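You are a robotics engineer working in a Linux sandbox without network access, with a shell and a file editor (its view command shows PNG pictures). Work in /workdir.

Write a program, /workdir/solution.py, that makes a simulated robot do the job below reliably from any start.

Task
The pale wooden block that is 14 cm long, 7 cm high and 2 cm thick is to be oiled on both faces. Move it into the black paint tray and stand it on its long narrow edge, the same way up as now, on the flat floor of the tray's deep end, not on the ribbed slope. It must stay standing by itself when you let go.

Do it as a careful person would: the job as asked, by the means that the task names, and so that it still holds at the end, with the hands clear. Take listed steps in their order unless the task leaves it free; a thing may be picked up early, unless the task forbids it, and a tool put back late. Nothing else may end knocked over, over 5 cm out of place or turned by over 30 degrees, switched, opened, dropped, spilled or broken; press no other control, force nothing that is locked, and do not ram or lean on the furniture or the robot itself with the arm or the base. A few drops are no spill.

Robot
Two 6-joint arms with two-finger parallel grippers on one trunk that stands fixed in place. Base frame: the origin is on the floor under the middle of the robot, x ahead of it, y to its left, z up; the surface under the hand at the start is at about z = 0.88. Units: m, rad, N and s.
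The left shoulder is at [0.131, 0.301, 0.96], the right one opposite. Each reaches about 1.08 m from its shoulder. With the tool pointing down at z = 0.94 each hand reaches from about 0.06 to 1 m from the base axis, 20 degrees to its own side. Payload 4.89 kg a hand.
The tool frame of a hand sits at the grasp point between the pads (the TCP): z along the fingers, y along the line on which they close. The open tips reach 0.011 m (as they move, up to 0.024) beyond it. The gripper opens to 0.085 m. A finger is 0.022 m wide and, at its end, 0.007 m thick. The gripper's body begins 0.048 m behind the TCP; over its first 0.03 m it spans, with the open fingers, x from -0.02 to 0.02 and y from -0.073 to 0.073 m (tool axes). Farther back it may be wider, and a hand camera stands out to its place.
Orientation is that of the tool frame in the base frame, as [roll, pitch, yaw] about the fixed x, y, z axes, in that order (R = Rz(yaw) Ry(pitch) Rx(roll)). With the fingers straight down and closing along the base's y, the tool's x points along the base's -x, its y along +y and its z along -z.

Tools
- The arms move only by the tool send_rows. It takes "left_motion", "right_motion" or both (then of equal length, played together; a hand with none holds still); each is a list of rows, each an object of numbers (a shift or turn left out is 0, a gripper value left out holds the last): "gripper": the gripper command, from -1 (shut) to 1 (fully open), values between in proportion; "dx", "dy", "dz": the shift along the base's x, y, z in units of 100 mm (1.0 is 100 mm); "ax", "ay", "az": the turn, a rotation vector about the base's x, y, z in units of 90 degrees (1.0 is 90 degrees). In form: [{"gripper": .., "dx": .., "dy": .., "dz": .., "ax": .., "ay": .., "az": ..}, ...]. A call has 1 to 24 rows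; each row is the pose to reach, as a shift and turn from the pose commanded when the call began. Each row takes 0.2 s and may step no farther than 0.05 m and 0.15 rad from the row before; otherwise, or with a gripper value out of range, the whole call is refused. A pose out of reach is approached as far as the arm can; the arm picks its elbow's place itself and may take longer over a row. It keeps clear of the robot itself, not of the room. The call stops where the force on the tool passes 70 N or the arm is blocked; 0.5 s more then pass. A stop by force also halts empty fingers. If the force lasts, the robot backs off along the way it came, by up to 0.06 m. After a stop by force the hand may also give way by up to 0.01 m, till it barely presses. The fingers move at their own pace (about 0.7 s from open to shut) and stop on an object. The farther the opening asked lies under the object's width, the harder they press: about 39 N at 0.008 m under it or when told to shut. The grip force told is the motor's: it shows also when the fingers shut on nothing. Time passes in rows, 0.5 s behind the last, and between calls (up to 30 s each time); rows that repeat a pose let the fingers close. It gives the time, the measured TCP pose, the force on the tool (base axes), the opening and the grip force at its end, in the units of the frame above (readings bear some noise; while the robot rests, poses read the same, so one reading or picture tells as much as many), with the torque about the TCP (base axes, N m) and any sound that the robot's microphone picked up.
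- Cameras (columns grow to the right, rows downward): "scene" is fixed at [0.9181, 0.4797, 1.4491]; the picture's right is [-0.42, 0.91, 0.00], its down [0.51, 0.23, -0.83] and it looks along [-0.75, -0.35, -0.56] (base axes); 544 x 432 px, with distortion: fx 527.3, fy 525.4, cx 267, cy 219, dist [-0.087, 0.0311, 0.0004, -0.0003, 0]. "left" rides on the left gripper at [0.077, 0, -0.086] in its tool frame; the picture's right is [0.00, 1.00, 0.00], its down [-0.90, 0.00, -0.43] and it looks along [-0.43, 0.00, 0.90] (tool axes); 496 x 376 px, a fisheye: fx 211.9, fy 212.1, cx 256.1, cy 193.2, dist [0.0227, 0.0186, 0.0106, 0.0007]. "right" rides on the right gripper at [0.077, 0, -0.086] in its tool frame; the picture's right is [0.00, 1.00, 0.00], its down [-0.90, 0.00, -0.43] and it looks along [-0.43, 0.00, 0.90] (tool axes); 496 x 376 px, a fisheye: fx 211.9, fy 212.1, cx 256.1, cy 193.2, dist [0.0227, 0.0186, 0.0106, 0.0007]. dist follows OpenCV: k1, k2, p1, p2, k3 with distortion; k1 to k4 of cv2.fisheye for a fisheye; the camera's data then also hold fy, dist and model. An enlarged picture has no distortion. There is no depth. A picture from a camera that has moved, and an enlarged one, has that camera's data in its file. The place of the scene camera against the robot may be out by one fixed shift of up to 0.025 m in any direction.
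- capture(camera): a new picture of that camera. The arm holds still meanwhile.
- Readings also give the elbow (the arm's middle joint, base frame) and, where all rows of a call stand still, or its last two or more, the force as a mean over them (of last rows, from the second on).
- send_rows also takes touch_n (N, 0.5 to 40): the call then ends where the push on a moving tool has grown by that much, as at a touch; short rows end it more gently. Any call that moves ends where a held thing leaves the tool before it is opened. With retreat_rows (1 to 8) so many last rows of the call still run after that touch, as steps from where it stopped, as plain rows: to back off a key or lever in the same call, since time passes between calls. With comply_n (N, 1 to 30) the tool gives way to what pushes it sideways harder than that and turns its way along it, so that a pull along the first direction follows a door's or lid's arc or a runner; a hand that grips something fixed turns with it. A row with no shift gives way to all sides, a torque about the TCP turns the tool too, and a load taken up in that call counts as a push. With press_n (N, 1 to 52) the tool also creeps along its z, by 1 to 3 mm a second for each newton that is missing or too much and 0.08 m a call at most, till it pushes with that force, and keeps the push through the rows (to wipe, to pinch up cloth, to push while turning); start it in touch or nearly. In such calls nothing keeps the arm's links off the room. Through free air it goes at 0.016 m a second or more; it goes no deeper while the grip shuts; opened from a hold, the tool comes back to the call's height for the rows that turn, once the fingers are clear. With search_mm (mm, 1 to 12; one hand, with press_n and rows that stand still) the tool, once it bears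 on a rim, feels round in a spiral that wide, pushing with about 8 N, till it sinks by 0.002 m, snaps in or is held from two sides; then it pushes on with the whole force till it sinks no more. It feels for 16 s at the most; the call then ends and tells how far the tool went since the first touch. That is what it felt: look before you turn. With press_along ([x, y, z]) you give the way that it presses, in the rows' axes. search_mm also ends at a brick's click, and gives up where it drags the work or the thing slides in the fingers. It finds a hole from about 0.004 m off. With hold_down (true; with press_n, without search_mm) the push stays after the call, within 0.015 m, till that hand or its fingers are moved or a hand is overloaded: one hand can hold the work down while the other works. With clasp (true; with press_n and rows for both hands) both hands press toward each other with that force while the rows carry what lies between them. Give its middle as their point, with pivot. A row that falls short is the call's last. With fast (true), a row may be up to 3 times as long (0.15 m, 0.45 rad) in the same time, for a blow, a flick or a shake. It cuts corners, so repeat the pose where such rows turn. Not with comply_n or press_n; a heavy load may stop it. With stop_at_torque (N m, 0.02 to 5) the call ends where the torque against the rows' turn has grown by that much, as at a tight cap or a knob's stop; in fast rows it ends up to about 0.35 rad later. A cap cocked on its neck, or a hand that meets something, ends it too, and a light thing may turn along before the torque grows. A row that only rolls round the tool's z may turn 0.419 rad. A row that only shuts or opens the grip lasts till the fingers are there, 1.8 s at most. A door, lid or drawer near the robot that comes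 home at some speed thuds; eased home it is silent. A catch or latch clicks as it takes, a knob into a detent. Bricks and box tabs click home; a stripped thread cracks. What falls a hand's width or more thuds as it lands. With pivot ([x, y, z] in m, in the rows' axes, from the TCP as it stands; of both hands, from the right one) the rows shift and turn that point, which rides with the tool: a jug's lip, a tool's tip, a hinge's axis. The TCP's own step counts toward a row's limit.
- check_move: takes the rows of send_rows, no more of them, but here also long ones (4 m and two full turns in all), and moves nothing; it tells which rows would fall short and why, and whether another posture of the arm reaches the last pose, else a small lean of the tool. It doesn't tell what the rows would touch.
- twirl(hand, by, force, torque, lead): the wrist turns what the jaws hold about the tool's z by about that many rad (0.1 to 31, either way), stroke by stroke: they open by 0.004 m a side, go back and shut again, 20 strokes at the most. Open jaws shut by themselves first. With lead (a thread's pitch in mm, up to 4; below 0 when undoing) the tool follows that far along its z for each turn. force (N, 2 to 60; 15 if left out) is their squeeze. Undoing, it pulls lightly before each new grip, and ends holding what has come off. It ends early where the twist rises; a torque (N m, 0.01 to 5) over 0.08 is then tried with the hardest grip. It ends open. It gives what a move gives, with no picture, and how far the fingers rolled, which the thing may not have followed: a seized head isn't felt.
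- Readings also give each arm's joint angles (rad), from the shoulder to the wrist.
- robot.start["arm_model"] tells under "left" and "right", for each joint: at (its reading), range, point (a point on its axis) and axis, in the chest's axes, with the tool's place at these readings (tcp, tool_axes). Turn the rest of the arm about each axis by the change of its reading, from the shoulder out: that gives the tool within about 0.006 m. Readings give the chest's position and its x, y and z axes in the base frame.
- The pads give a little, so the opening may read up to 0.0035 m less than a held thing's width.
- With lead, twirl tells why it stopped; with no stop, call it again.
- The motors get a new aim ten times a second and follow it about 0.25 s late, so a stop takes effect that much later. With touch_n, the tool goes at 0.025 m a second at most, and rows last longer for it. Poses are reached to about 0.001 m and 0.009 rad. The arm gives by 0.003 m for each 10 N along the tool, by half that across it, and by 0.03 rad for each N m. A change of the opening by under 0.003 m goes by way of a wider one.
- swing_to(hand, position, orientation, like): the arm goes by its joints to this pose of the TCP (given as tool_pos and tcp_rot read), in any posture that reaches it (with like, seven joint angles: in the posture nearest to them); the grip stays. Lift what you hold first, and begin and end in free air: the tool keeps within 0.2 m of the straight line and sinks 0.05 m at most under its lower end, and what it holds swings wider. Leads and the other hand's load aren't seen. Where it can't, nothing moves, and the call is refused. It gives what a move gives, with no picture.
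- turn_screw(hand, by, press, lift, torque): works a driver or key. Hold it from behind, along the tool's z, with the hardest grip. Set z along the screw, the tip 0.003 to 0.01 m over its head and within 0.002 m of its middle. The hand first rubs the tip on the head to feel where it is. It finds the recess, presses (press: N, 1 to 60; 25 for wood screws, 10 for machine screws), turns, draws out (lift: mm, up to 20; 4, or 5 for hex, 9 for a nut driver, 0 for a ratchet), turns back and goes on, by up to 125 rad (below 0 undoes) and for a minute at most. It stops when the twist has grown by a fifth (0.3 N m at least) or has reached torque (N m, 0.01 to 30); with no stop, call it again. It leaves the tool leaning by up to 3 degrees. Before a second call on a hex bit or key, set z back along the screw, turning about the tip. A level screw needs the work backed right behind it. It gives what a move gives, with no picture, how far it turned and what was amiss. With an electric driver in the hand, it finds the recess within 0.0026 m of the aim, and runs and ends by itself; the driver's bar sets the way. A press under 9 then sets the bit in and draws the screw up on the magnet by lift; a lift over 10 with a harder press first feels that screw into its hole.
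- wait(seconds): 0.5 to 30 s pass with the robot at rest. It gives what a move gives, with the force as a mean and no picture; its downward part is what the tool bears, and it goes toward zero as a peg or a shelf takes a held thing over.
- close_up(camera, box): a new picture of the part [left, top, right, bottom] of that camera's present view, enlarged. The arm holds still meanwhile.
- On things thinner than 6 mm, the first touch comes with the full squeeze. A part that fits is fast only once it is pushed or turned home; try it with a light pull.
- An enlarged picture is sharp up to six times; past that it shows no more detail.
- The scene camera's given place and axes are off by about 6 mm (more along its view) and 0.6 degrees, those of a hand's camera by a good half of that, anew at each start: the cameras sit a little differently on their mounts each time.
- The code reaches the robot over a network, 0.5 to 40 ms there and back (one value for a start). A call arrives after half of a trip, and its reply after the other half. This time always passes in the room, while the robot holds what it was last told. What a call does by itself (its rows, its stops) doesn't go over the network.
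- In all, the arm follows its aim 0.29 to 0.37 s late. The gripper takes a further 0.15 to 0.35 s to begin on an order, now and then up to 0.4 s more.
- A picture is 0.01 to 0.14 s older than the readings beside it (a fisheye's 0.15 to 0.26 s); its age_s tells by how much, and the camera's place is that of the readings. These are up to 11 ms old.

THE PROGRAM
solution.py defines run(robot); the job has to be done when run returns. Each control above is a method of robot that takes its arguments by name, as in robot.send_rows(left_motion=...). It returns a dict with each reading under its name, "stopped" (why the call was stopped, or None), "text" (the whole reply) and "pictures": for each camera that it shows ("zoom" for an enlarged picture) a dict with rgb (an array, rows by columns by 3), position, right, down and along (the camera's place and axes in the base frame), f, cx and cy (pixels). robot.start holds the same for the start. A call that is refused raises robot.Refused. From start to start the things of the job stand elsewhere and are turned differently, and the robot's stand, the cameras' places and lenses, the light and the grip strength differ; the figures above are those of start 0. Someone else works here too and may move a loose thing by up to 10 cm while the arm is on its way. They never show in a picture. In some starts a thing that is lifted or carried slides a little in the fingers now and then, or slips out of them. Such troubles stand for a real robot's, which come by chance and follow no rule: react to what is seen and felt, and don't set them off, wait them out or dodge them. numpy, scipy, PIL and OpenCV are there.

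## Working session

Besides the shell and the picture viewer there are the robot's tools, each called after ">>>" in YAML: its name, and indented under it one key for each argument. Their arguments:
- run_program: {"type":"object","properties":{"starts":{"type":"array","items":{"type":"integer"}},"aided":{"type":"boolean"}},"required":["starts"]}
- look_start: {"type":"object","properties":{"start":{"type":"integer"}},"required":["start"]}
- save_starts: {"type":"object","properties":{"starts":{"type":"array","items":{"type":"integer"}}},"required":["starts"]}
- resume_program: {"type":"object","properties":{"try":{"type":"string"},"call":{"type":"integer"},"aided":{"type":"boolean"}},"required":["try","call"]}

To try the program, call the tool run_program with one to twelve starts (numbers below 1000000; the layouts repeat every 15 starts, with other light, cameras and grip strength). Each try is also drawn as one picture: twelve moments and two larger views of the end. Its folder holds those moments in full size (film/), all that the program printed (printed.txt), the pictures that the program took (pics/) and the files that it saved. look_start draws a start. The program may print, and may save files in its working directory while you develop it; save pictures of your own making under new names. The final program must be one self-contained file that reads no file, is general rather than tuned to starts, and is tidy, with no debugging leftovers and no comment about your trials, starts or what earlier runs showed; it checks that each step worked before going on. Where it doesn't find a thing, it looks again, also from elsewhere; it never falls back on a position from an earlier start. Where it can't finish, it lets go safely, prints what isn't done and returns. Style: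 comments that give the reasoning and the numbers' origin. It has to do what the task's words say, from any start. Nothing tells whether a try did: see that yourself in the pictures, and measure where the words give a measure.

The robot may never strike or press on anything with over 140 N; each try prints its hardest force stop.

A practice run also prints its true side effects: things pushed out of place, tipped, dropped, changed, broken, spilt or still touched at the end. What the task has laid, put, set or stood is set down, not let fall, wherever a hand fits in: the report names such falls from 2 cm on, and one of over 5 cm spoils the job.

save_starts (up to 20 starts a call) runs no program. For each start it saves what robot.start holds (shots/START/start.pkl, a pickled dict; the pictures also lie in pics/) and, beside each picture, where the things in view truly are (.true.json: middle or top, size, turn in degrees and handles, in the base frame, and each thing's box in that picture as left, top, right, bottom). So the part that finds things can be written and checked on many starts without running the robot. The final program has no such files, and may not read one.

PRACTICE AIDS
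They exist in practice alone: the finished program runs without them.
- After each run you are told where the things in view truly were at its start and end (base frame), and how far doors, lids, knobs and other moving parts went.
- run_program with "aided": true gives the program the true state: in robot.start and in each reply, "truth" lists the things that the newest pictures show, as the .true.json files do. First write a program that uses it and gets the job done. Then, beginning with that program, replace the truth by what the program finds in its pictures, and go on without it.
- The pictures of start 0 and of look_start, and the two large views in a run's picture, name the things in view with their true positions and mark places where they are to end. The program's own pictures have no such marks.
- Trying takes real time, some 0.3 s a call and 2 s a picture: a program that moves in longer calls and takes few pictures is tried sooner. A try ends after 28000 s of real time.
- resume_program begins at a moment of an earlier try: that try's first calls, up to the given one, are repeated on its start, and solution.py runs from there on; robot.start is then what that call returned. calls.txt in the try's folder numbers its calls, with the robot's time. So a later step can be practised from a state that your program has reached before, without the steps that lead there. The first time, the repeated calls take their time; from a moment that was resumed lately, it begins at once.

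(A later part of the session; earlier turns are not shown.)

View /workdir/pics/ov0.png

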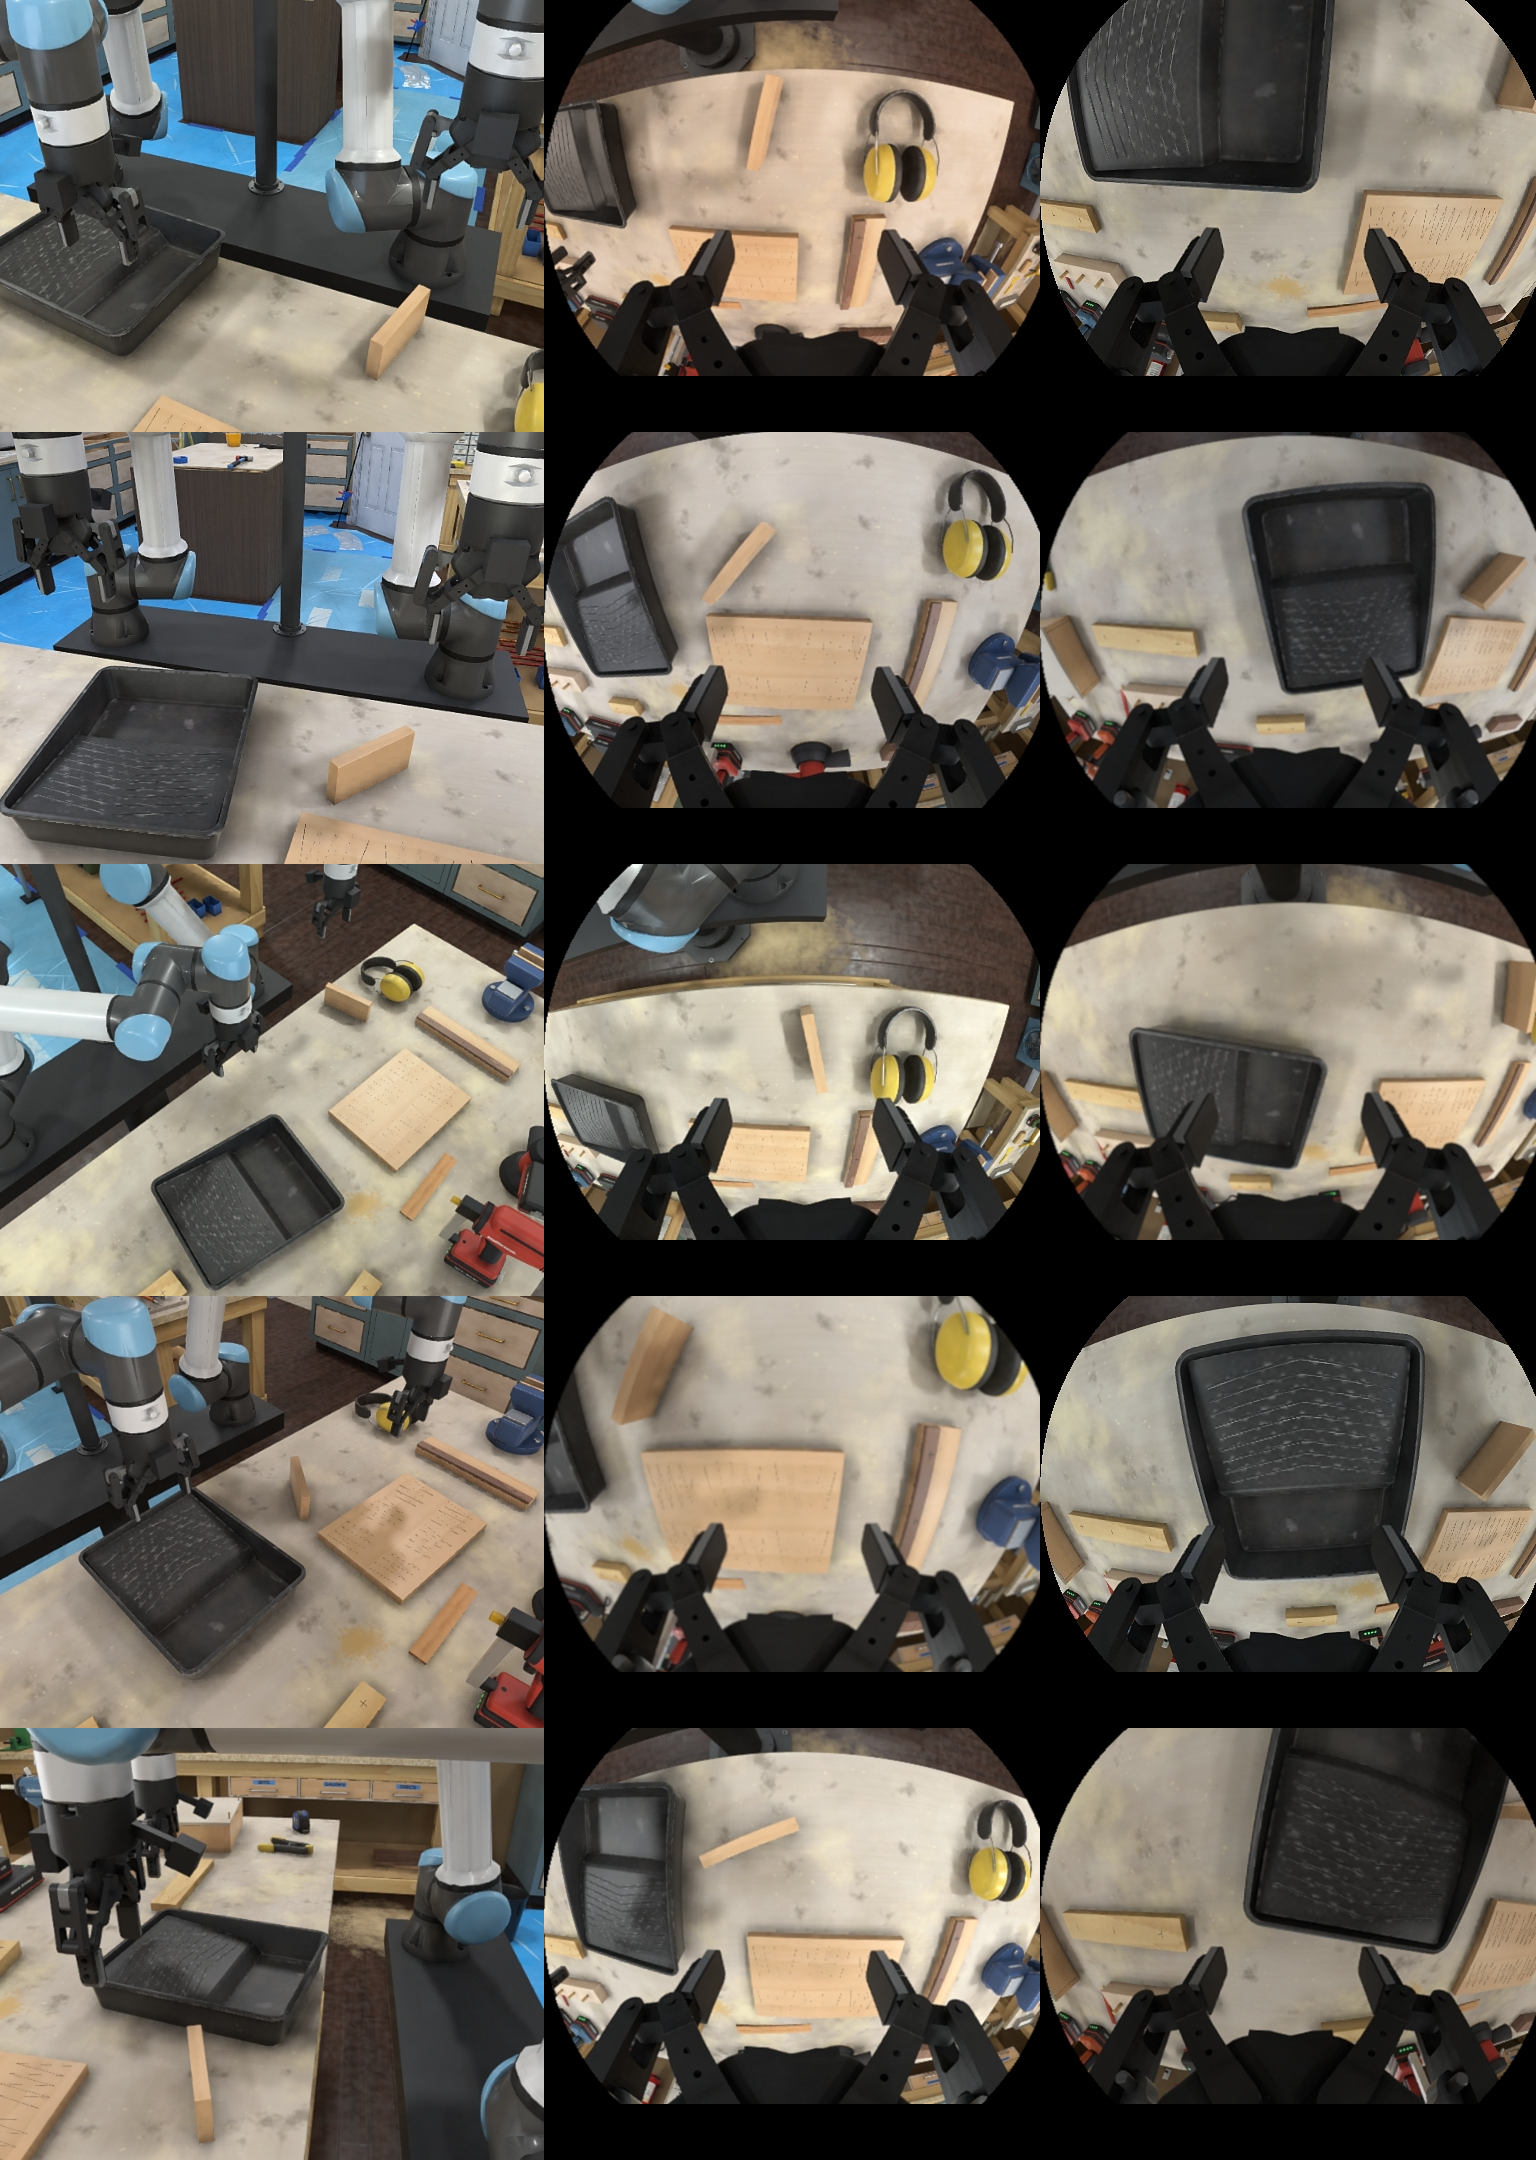

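View /workdir/pics/ov5.png

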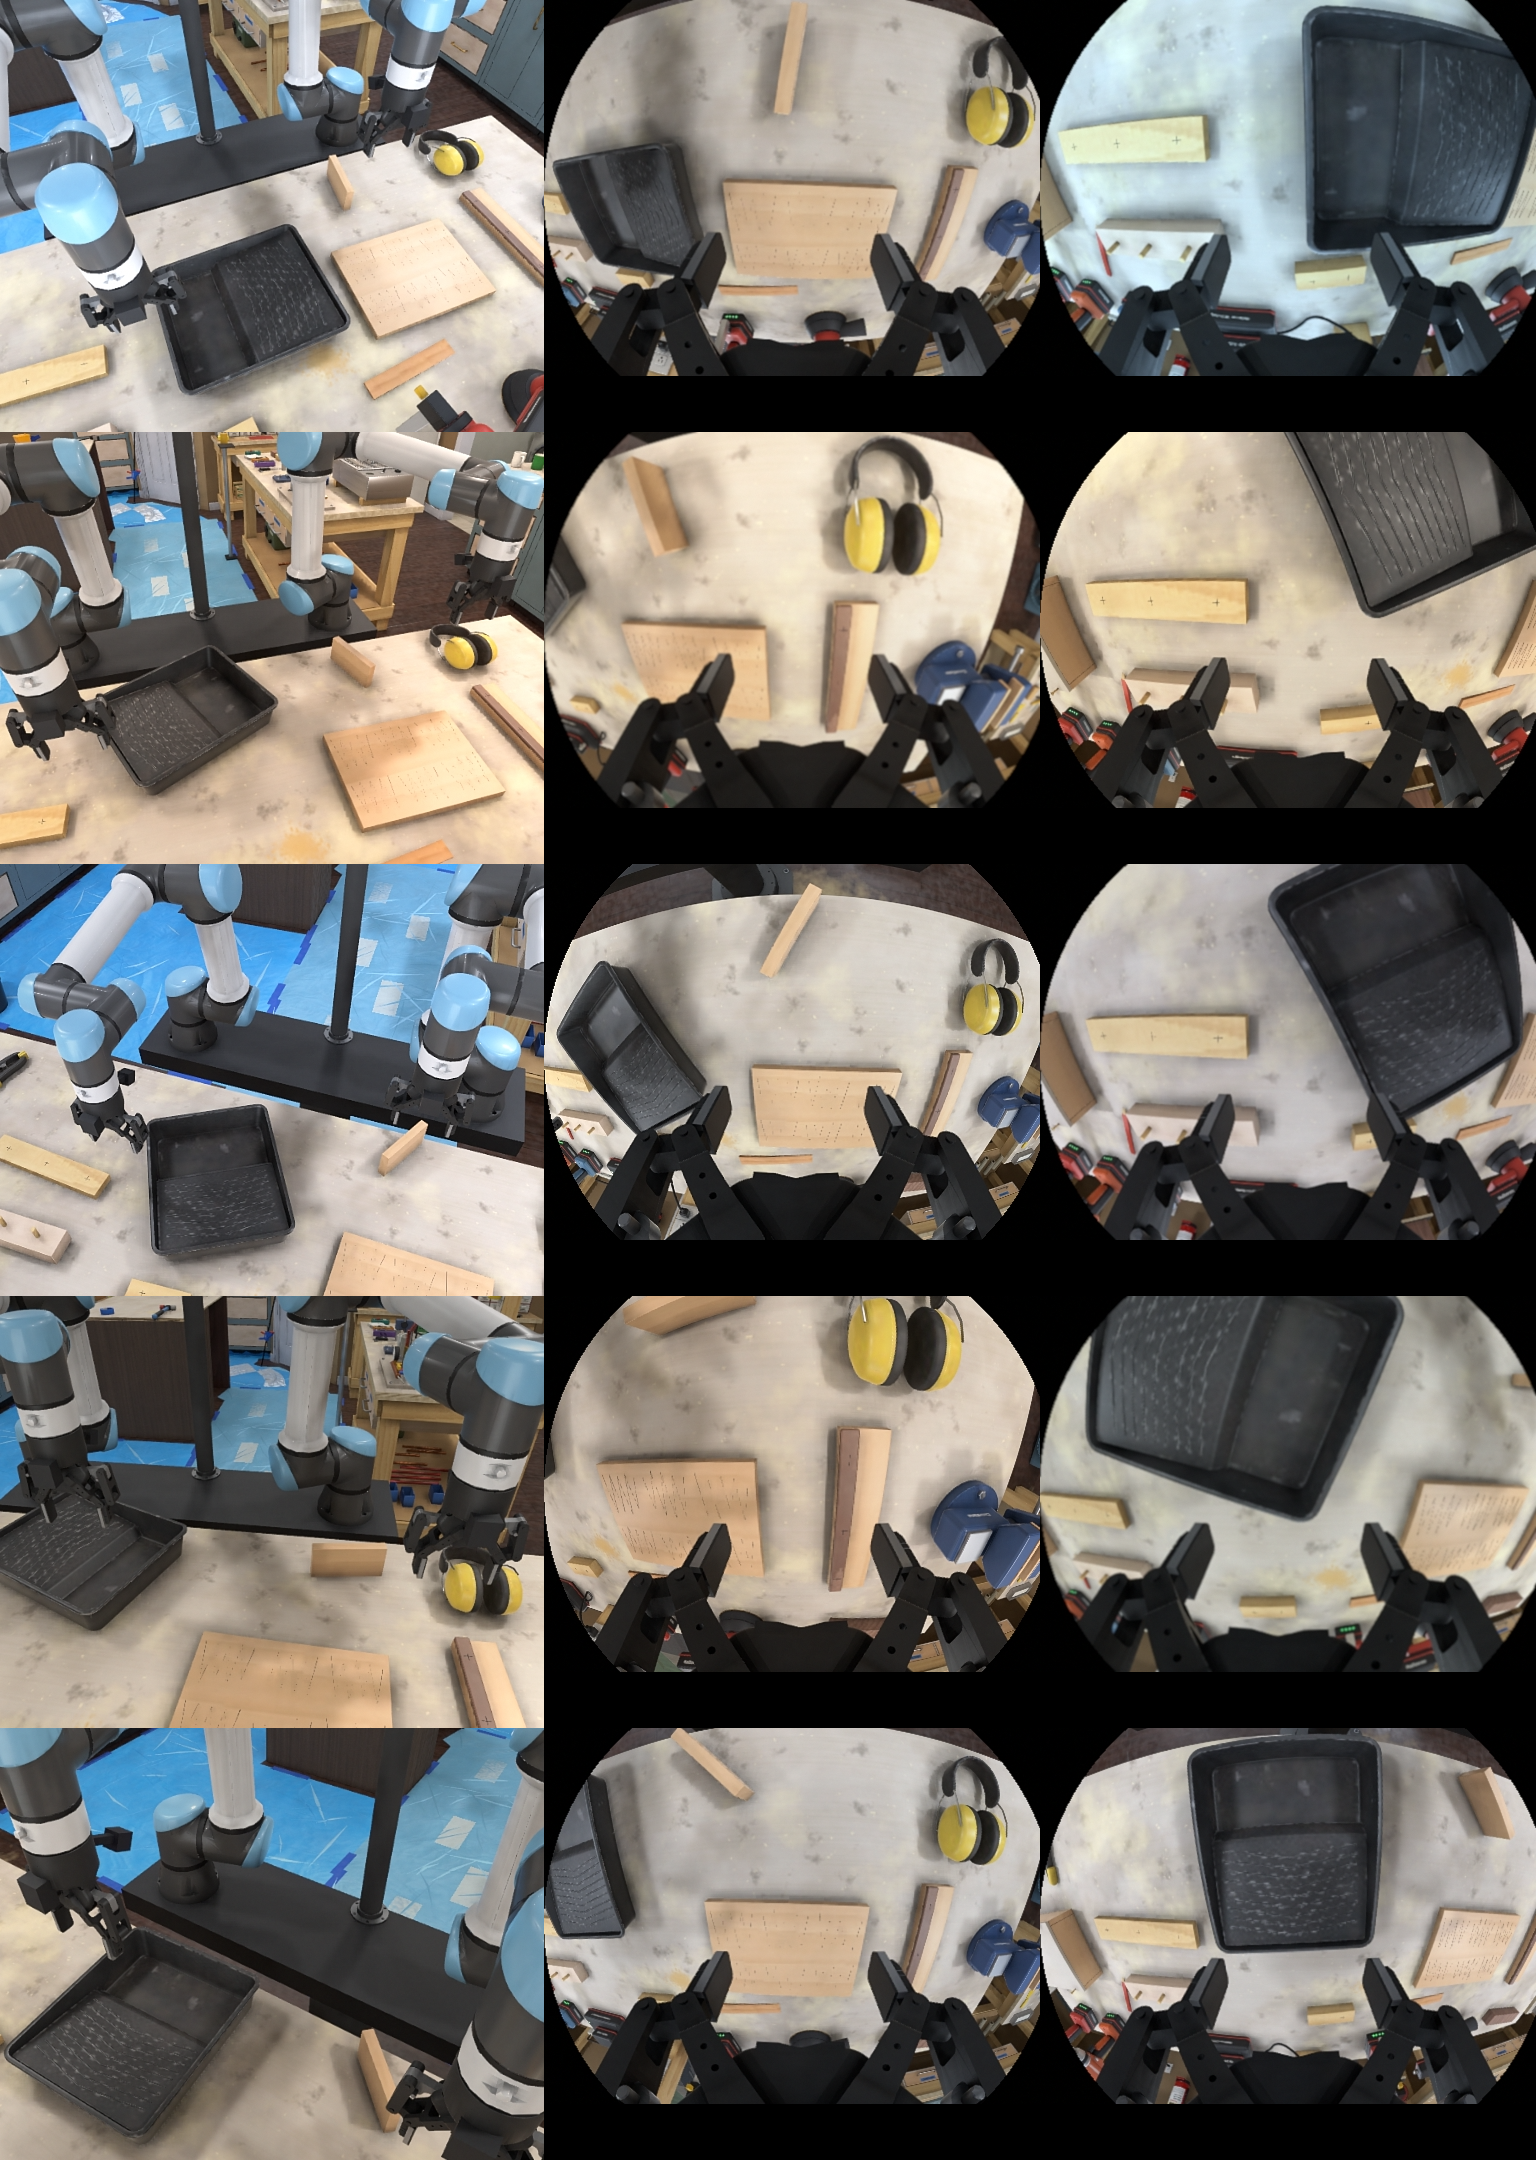

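View /workdir/pics/ov10.png

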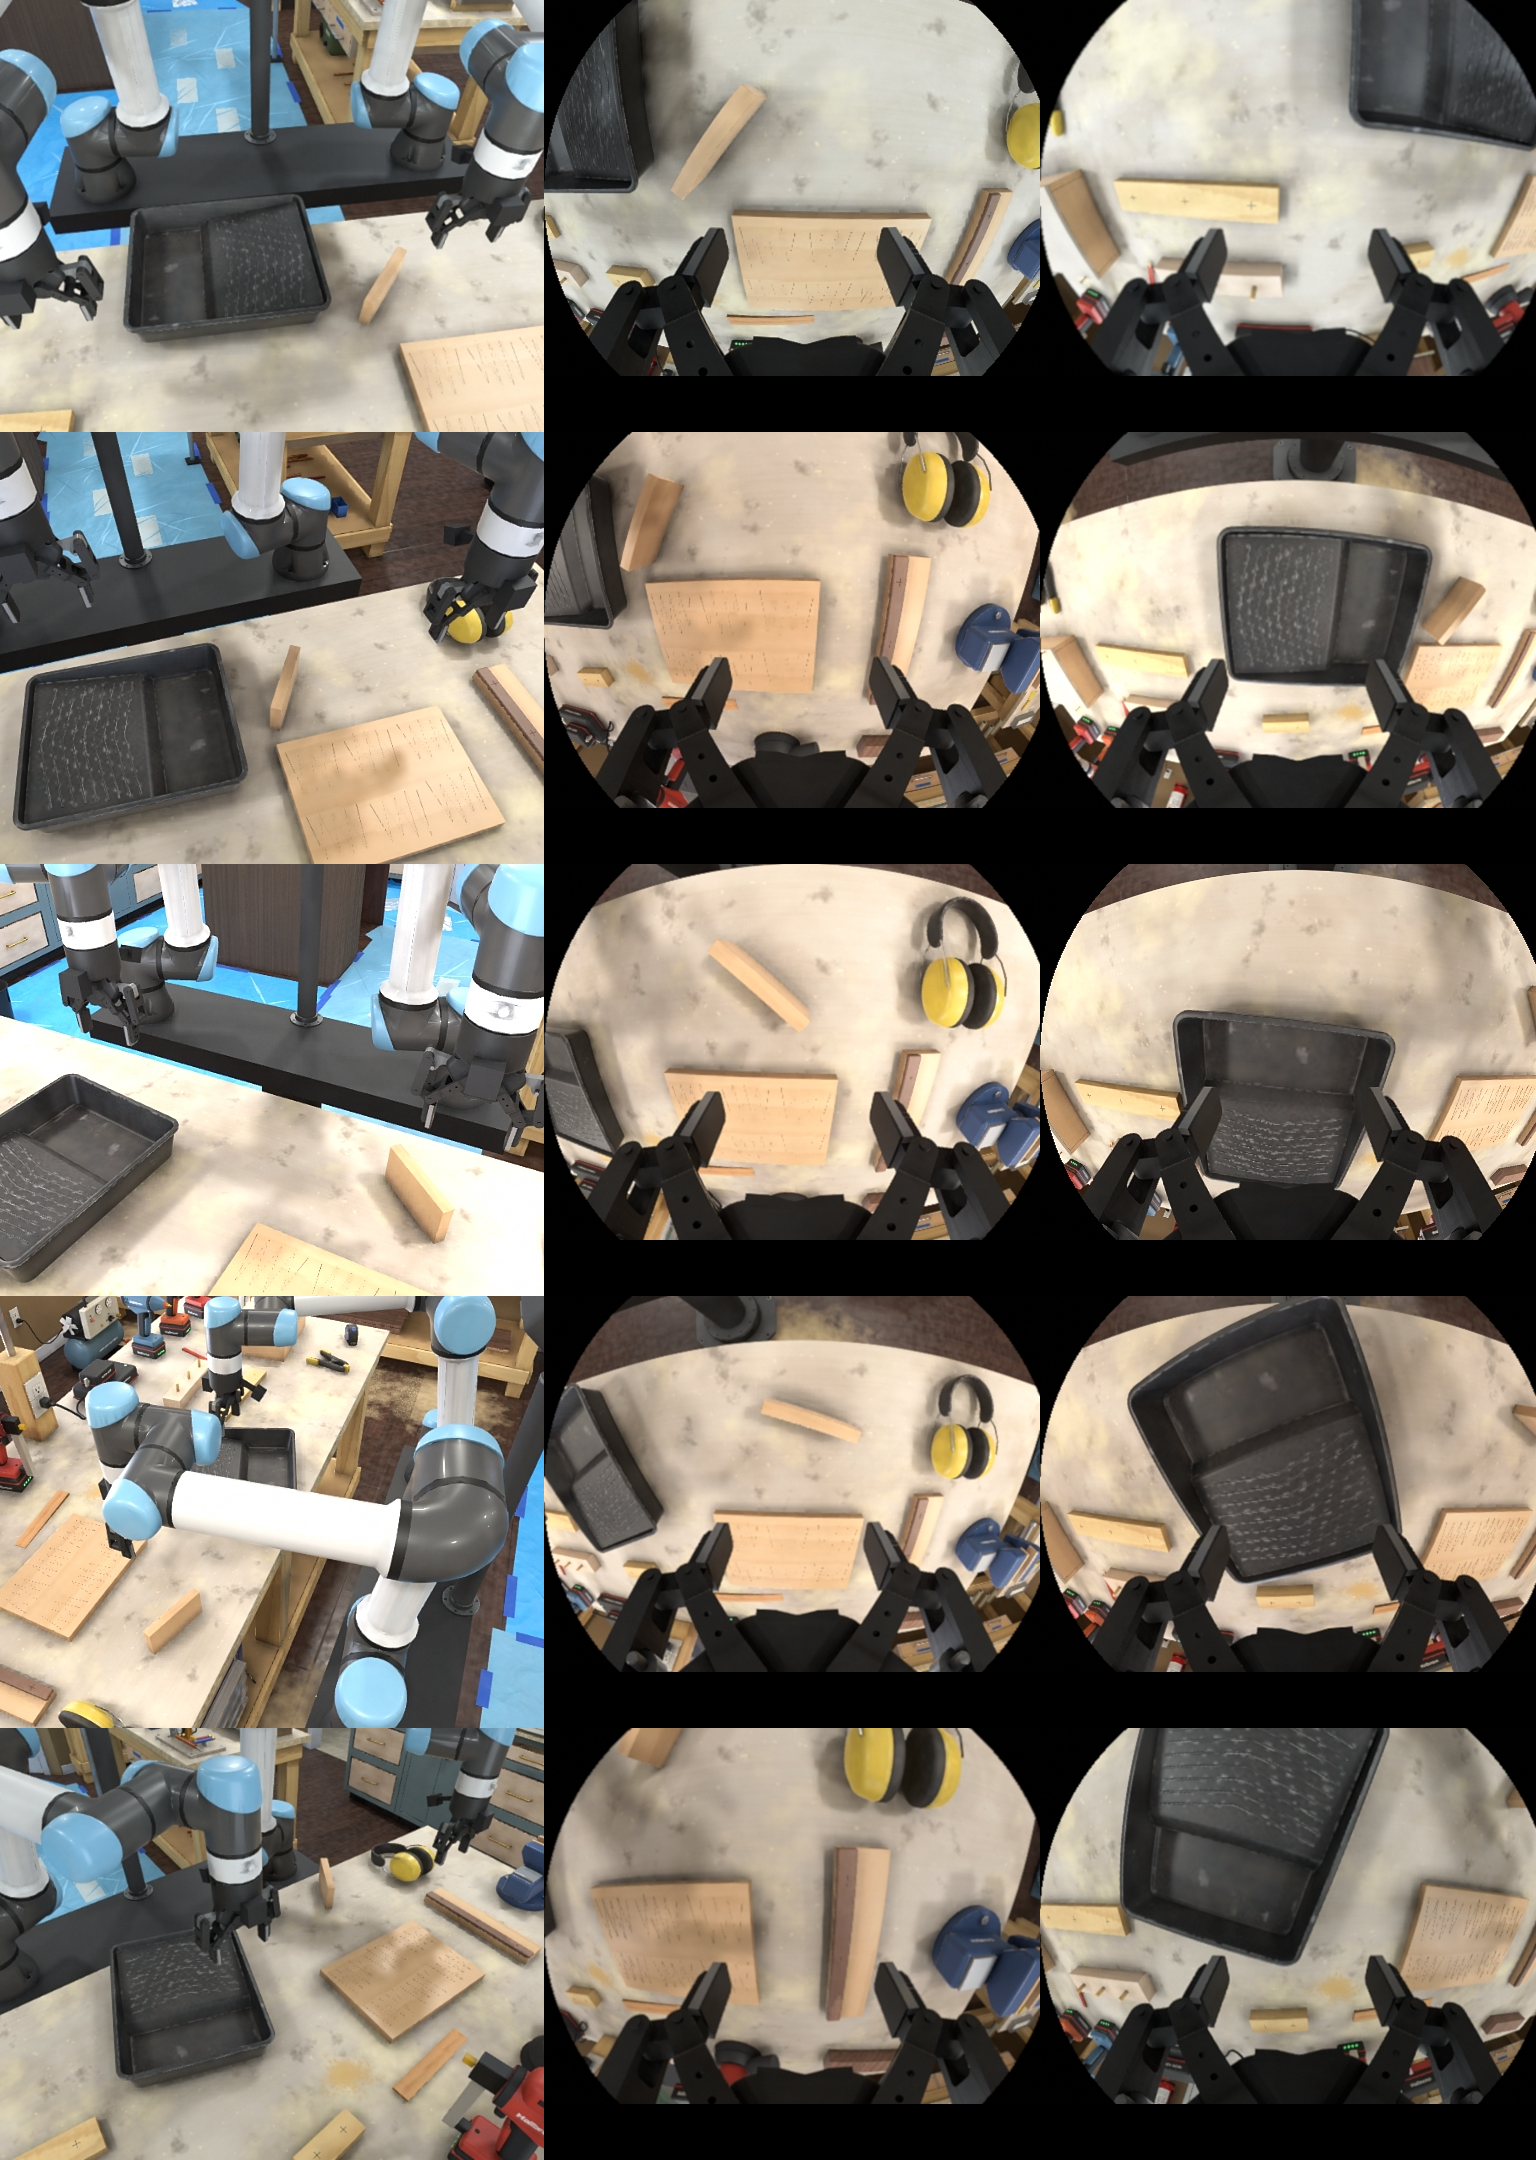

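```bash
cd /workdir; cat > solution.py <<'E'
import numpy as np, pickle
from scipy.spatial.transform import Rotation as Rot
LOG=[]
def down(h): return Rot.from_euler('z',h)*Rot.from_euler('y',np.pi)
def wrap(a,p=2*np.pi): return (a+p/2)%p-p/2
class B:
    def __init__(s,robot): s.r=robot; s.st=robot.start; s.truth={}; s.upd(robot.start,'start')
    def upd(s,rep,tag):
        s.st={**s.st,**rep}
        t=rep.get('truth')
        if t:
            for x in (t['things'] if isinstance(t,dict) else t):
                s.truth[x['name']+('top' if 'top' in x else '')]=x
        LOG.append((tag,{k:v for k,v in rep.items()}))
        return rep
    def pose(s,h): return np.array(s.st[h+'_tool_pos']),Rot.from_euler('xyz',s.st[h+'_tcp_rot'])
    def head(s,h):
        x=-s.pose(h)[1].as_matrix()[:,0]; return np.arctan2(x[1],x[0])
    def move(s,tg,step=0.04,grip=None,tag='',**kw):
        n=1
        D={}
        for h,(p,a) in tg.items():
            p0,R0=s.pose(h); d=np.array(p)-p0; r=(down(a)*R0.inv()).as_rotvec(); D[h]=(d,r)
            n=max(n,int(np.ceil(1.5*np.linalg.norm(d)/step)),int(np.ceil(1.5*np.linalg.norm(r)/0.145)))
        u=np.arange(1,n+1)/n; u=u*u*(3-2*u)
        u0=0
        for i in range(0,n,24):
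            a={}
            for h,(d,r) in D.items():
                a[h+'_motion']=[dict(zip(('dx','dy','dz','ax','ay','az'),map(float,np.r_[d*(v-u0)*10,r*(v-u0)/(np.pi/2)]))) for v in u[i:i+24]]
                if grip is not None:
                    for row in a[h+'_motion']: row['gripper']=grip
            rep=s.upd(s.r.send_rows(**a,**kw),tag); u0=u[i:i+24][-1]
            h=list(tg)[0]
            print(tag,rep['t'],rep[h+'_tool_pos'],rep[h+'_wrist_force'],rep[h+'_ft_torque'],rep[h+'_finger_gap'],rep[h+'_grip_force'],rep['stopped'],list(rep.get('pictures',{})))
            if rep['stopped']: print(rep['text']); break
        return rep
    def grip(s,h,g,tag):
        rep=s.upd(s.r.send_rows(**{h+'_motion':[{'gripper':g}]}),tag)
        print(tag,rep['t'],rep[h+'_tool_pos'],rep[h+'_wrist_force'],rep[h+'_ft_torque'],rep[h+'_finger_gap'],rep[h+'_grip_force'],rep['stopped'])
    def cap(s,c,tag):
        rep=s.upd(s.r.capture(camera=c),tag); print('   ',tag,[ (k,s.truth[k].get('centre',s.truth[k].get('top')),s.truth[k]['yaw'],s.truth[k].get('tilt')) for k in ('maple offcut','paint traytop') if k in s.truth]); return rep
def run(robot):
    try: go(robot)
    finally: pickle.dump(LOG,open('log.pkl','wb'))
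def go(robot):
    b=B(robot)
    rep=b.move({'left':([.53,.33,1.22],0),'right':([.58,-.15,1.22],0)},tag='survey')
    print(rep['text'])
    for c in('left','right','scene'): b.cap(c,'survey')
    print(LOG[-1][1]['text'])
    h='left'
    for z in (1.08,0.99):
        k=b.truth['maple offcut']; c=np.array(k['centre']); a=wrap(np.radians(k['yaw']),np.pi)
        tg={h:([c[0],c[1],z],a)}
        if z>1: tg['right']=([.45,-.55,1.22],0)
        b.move(tg,tag='above'); b.cap(h,'above')
    k=b.truth['maple offcut']; c=np.array(k['centre']); a=wrap(np.radians(k['yaw']),np.pi)
    b.move({h:([c[0],c[1],0.99],a)},tag='above')
    b.move({h:([c[0],c[1],0.925],a)},tag='down',step=0.02); b.cap(h,'down')
    b.grip(h,-1,'shut'); b.cap(h,'shut')
    b.move({h:([c[0],c[1],1.02],a)},tag='lift',step=0.025); b.cap(h,'lift')
    for i in range(2):
        g=b.truth['paint traytop']; c=np.array(g['top']); a=-0.5+wrap(np.radians(g['yaw']+90)+0.5,np.pi)
        rep=b.move({h:([c[0],c[1],1.02],a)},tag='carry',step=0.03); b.cap(h,'carry'); b.cap('right','carry')
    print(rep['text'])
    b.move({h:([c[0],c[1],0.945],a)},tag='lower',step=0.02); b.cap(h,'lower')
    rep=b.move({h:([c[0],c[1],0.92],a)},tag='touch',step=0.003,touch_n=3); b.cap(h,'touch')
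    b.grip(h,0.1,'open'); b.cap(h,'open')
    p=b.pose(h)[0]
    b.move({h:([p[0],p[1],1.08],a)},tag='up',step=0.03); b.grip(h,1,'open'); b.cap(h,'end'); b.cap('scene','end')
E
```

```text
(no output)
```

>>> run_program:
  starts: [0,5]
  aided: true

```text
start 0: the program ran to its end; ended at 29 s after 31 calls; force stops 0; side effects: none; picture: runs/002_start0/film.png
truly, at the start (base frame, m): maple offcut middle [0.385, 0.424, 0.915], turned 165.0 degrees; paint tray top [0.439, 0.042, 0.884], turned -94.0 degrees; paint tray middle [0.432, -0.063, 0.912], turned -94.0 degrees; ear defenders middle [0.42, 0.65, 0.921], turned 90.0 degrees; maple end panel middle [0.72, 0.32, 0.889], turned 88.0 degrees; cedar shim middle [0.9, 0.2, 0.884], turned 94.0 degrees; brad nailer safety tip middle [0.968, 0.102, 1.084], slid to -0.0 (shut 0.0, open 0.006); panel with scribe moulding middle [0.72, 0.62, 0.893], turned -179.0 degrees
truly, at the end (base frame, m): maple offcut middle [0.439, 0.041, 0.919], turned 176.0 degrees; paint tray top [0.439, 0.042, 0.884], turned -94.0 degrees; paint tray middle [0.432, -0.063, 0.912], turned -94.0 degrees; hanging cleat middle [0.66, -0.5, 0.889], turned 87.0 degrees; spring clamp middle [0.431, -0.82, 0.892], turned 160.0 degrees; maple end panel middle [0.72, 0.32, 0.889], turned 88.0 degrees
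truly, parts that move: brad nailer safety tip slides from 0 (shut) to 6 (open) mm: -0 at the start, -0 to -0 on the way, -0 at the end; drawer bottom screw 4 slides from -1 (shut) to 19 (open) mm: 0 at the start, 0 to 0 on the way, 0 at the end

right_ft_torque: [0.03, 0.0, 0.01]
right_finger_gap: 0.0852
right_grip_force: 0.0
right_joint angles: [-0.653, -0.22, 0.0, 1.567, 1.347, 1.571, -0.651]
right_elbow: [-0.0116, -0.3595, 1.3769]
left joints allow a turn about the tool's z of: [3.491, -2.443]
chest position: [-0.0001, -0.0001, 0.9602]
chest axes: [[1.0, 0.0, 0.0], [0.0, 1.0, 0.0], [0.0, 0.0, 1.0]]
lower 21.7 [0.4389, 0.043, 0.9449] [-0.4, -0.3, -1.2] [0.04, -0.03, 0.04] 0.0185 38.7 None []
    lower [('maple offcut', [0.439, 0.043, 0.936], 176.0, 0), ('paint traytop', [0.439, 0.042, 0.884], -94.0, None)]
touch 24.2 [0.439, 0.0412, 0.9281] [-0.6, 0.2, 0.6] [-0.03, -0.01, -0.02] 0.0185 37.9 stopped in row 10 (left hand): the force on the tool changed by as much as was asked; the commanded pose now lies on the row's line, as far along as the tool got []
t: 24.2
left_tool_pos: [0.439, 0.0412, 0.9281]
left_tcp_rot: [3.138, -0.002, 3.07]
left_wrist_force: [-0.6, 0.2, 0.6]
left_ft_torque: [-0.03, -0.01, -0.02]
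left_finger_gap: 0.0185
left_grip_force: 37.9
left_joint angles: [0.534, 0.204, 0.0, 1.92, 2.121, 1.574, 0.463]
left_elbow: [0.1291, 0.3718, 1.3761]
right_tool_pos: [0.4509, -0.5501, 1.2197]
right_tcp_rot: [3.141, 0.0, -3.141]
right_wrist_force: [-0.1, 0.3, -0.5]
right_ft_torque: [0.01, 0.01, 0.03]
right_finger_gap: 0.0852
right_grip_force: 0.0
right_joint angles: [-0.653, -0.22, 0.0, 1.567, 1.347, 1.571, -0.651]
right_elbow: [-0.0116, -0.3595, 1.3769]
left joints allow a turn about the tool's z of: [3.491, -2.443]
chest position: [-0.0001, -0.0001, 0.9602]
chest axes: [[1.0, 0.0, 0.0], [0.0, 1.0, 0.0], [0.0, 0.0, 1.0]]
stopped in row 10 (left hand): the force on the tool changed by as much as was asked; the commanded pose now lies on the row's line, as far along as the tool got
    touch [('maple offcut', [0.439, 0.041, 0.919], 176.0, 0), ('paint traytop', [0.439, 0.042, 0.884], -94.0, None)]
open 25.6 [0.439, 0.0412, 0.9281] [0.1, 0.4, -0.5] [0.01, -0.01, 0.0] 0.0471 0.1 None
    open [('maple offcut', [0.439, 0.041, 0.919], 176.0, 0), ('paint traytop', [0.439, 0.042, 0.884], -94.0, None)]
up 27.9 [0.4384, 0.0417, 1.0799] [0.0, -0.1, -0.9] [-0.02, -0.01, 0.02] 0.0471 0.1 None []
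open 29.3 [0.4384, 0.0417, 1.0799] [0.0, -0.1, 0.4] [-0.03, -0.05, 0.0] 0.0853 0.1 None
    end [('maple offcut', [0.439, 0.041, 0.919], 176.0, 0), ('paint traytop', [0.439, 0.042, 0.884], -94.0, None)]
    end [('maple offcut', [0.439, 0.041, 0.919], 176.0, 0), ('paint traytop', [0.439, 0.042, 0.884], -94.0, None)]

start 5: the program ran to its end; ended at 32 s after 32 calls; force stops 0; side effects: none; picture: runs/002_start5/film.png
truly, at the start (base frame, m): maple offcut middle [0.374, 0.242, 0.915], turned -9.0 degrees; paint tray top [0.619, -0.21, 0.884], turned 92.0 degrees; dowel 3 middle [0.777, -0.45, 0.93], slid to 0.0 (shut -0.001, open 0.015); paint tray middle [0.616, -0.105, 0.912], turned 92.0 degrees; corner glue block middle [0.85, -0.225, 0.895], turned 95.0 degrees; maple end panel middle [0.67, 0.27, 0.889], turned 88.0 degrees; dowel 2 middle [0.78, -0.53, 0.93], slid to 0.0 (shut -0.001, open 0.015); hanging cleat middle [0.61, -0.55, 0.889], turned 87.0 degrees; dowelled rail middle [0.78, -0.53, 0.899], turned 92.0 degrees; dowel 1 middle [0.783, -0.61, 0.93], slid to 0.0 (shut -0.001, open 0.015); battery charger cord middle [1.003, -0.222, 0.931]; battery charger plug middle [1.034, -0.15, 1.0], turned -90.0 degrees; ear defenders middle [0.37, 0.6, 0.921], turned 90.0 degrees; battery pack middle [1.04, -0.4, 0.954], turned -90.0 degrees; brad nailer safety tip middle [0.918, 0.052, 1.084], slid to -0.0 (shut 0.0, open 0.006); panel with scribe moulding middle [0.67, 0.57, 0.893], turned -179.0 degrees
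truly, at the end (base frame, m): maple offcut middle [0.62, -0.21, 0.919], turned 2.0 degrees; paint tray top [0.619, -0.21, 0.884], turned 92.0 degrees; paint tray middle [0.616, -0.105, 0.912], turned 92.0 degrees; corner glue block middle [0.85, -0.225, 0.895], turned 95.0 degrees; dowel 3 middle [0.777, -0.45, 0.93], slid to 0.0 (shut -0.001, open 0.015); hanging cleat middle [0.61, -0.55, 0.889], turned 87.0 degrees; dowel 2 middle [0.78, -0.53, 0.93], slid to 0.0 (shut -0.001, open 0.015); brad nailer safety tip middle [0.918, 0.052, 1.084], slid to -0.0 (shut 0.0, open 0.006); dowelled rail middle [0.78, -0.53, 0.899], turned 92.0 degrees; battery charger cord middle [1.003, -0.222, 0.931]; dowel 1 middle [0.783, -0.61, 0.93], slid to 0.0 (shut -0.001, open 0.015)
truly, parts that move: dowel 3 slides from -1 (shut) to 15 (open) mm: 0 at the start, 0 to 0 on the way, 0 at the end; dowel 2 slides from -1 (shut) to 15 (open) mm: 0 at the start, 0 to 0 on the way, 0 at the end; dowel 1 slides from -1 (shut) to 15 (open) mm: 0 at the start, 0 to 0 on the way, 0 at the end; brad nailer safety tip slides from 0 (shut) to 6 (open) mm: -0 at the start, -0 to -0 on the way, -0 at the end; battery charger pack lock turns from 0 (shut) to 90 (open) degrees: 90 at the start, 90 to 90 on the way, 90 at the end
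[0.1, -0.7, 0.9]
right_ft_torque: [0.01, -0.02, 0.0]
right_finger_gap: 0.085
right_grip_force: 0.1
right_joint angles: [-0.651, -0.222, 0.0, 1.567, 1.346, 1.571, -0.651]
right_elbow: [-0.0096, -0.3593, 1.3771]
left joints allow a turn about the tool's z of: [3.665, -2.269]
chest position: [0.0, -0.0001, 0.9598]
chest axes: [[1.0, 0.0, 0.0], [0.0, 1.0, 0.0], [0.0, 0.0, 1.0]]
lower 24.3 [0.6191, -0.2092, 0.9443] [-0.9, 0.2, -1.8] [-0.04, 0.03, 0.0] 0.0189 25.1 None []
    lower [('maple offcut', [0.619, -0.209, 0.935], 2.0, 1), ('paint traytop', [0.619, -0.21, 0.884], 92.0, None)]
touch 26.8 [0.6192, -0.2098, 0.9297] [-1.2, 0.1, -0.1] [0.02, -0.01, -0.02] 0.0189 24.7 stopped in row 10 (left hand): the force on the tool changed by as much as was asked; the commanded pose now lies on the row's line, as far along as the tool got []
t: 26.8
left_tool_pos: [0.6192, -0.2098, 0.9297]
left_tcp_rot: [-3.14, -0.004, -3.103]
left_wrist_force: [-1.2, 0.1, -0.1]
left_ft_torque: [0.02, -0.01, -0.02]
left_finger_gap: 0.0189
left_grip_force: 24.7
left_joint angles: [0.684, 0.935, 0.0, 0.74, 1.672, 1.567, 0.723]
left_elbow: [0.3252, 0.1999, 1.2097]
right_tool_pos: [0.4504, -0.5491, 1.2198]
right_tcp_rot: [3.141, 0.0, 3.141]
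right_wrist_force: [-0.6, 0.8, 0.2]
right_ft_torque: [-0.03, 0.02, 0.02]
right_finger_gap: 0.085
right_grip_force: 0.0
right_joint angles: [-0.651, -0.222, 0.0, 1.567, 1.346, 1.571, -0.651]
right_elbow: [-0.0096, -0.3593, 1.3771]
left joints allow a turn about the tool's z of: [3.665, -2.269]
chest position: [0.0, -0.0001, 0.9598]
chest axes: [[1.0, 0.0, 0.0], [0.0, 1.0, 0.0], [0.0, 0.0, 1.0]]
stopped in row 10 (left hand): the force on the tool changed by as much as was asked; the commanded pose now lies on the row's line, as far along as the tool got
    touch [('maple offcut', [0.62, -0.21, 0.92], 2.0, 0), ('paint traytop', [0.619, -0.21, 0.884], 92.0, None)]
open 28.1 [0.6193, -0.2097, 0.9298] [0.4, -0.9, 0.3] [-0.02, 0.0, 0.02] 0.0473 0.1 None
    open [('maple offcut', [0.62, -0.21, 0.919], 2.0, 0), ('paint traytop', [0.619, -0.21, 0.884], 92.0, None)]
up 30.4 [0.6187, -0.2094, 1.0795] [-0.3, -0.4, 1.0] [-0.01, -0.02, 0.03] 0.0473 0.1 None []
open 31.9 [0.6187, -0.2093, 1.0793] [0.0, -0.9, 0.3] [-0.01, -0.01, 0.01] 0.0853 0.1 None
    end [('maple offcut', [0.62, -0.21, 0.919], 2.0, 0), ('paint traytop', [0.619, -0.21, 0.884], 92.0, None)]
    end [('maple offcut', [0.62, -0.21, 0.919], 2.0, 0), ('paint traytop', [0.619, -0.21, 0.884], 92.0, None)]
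```

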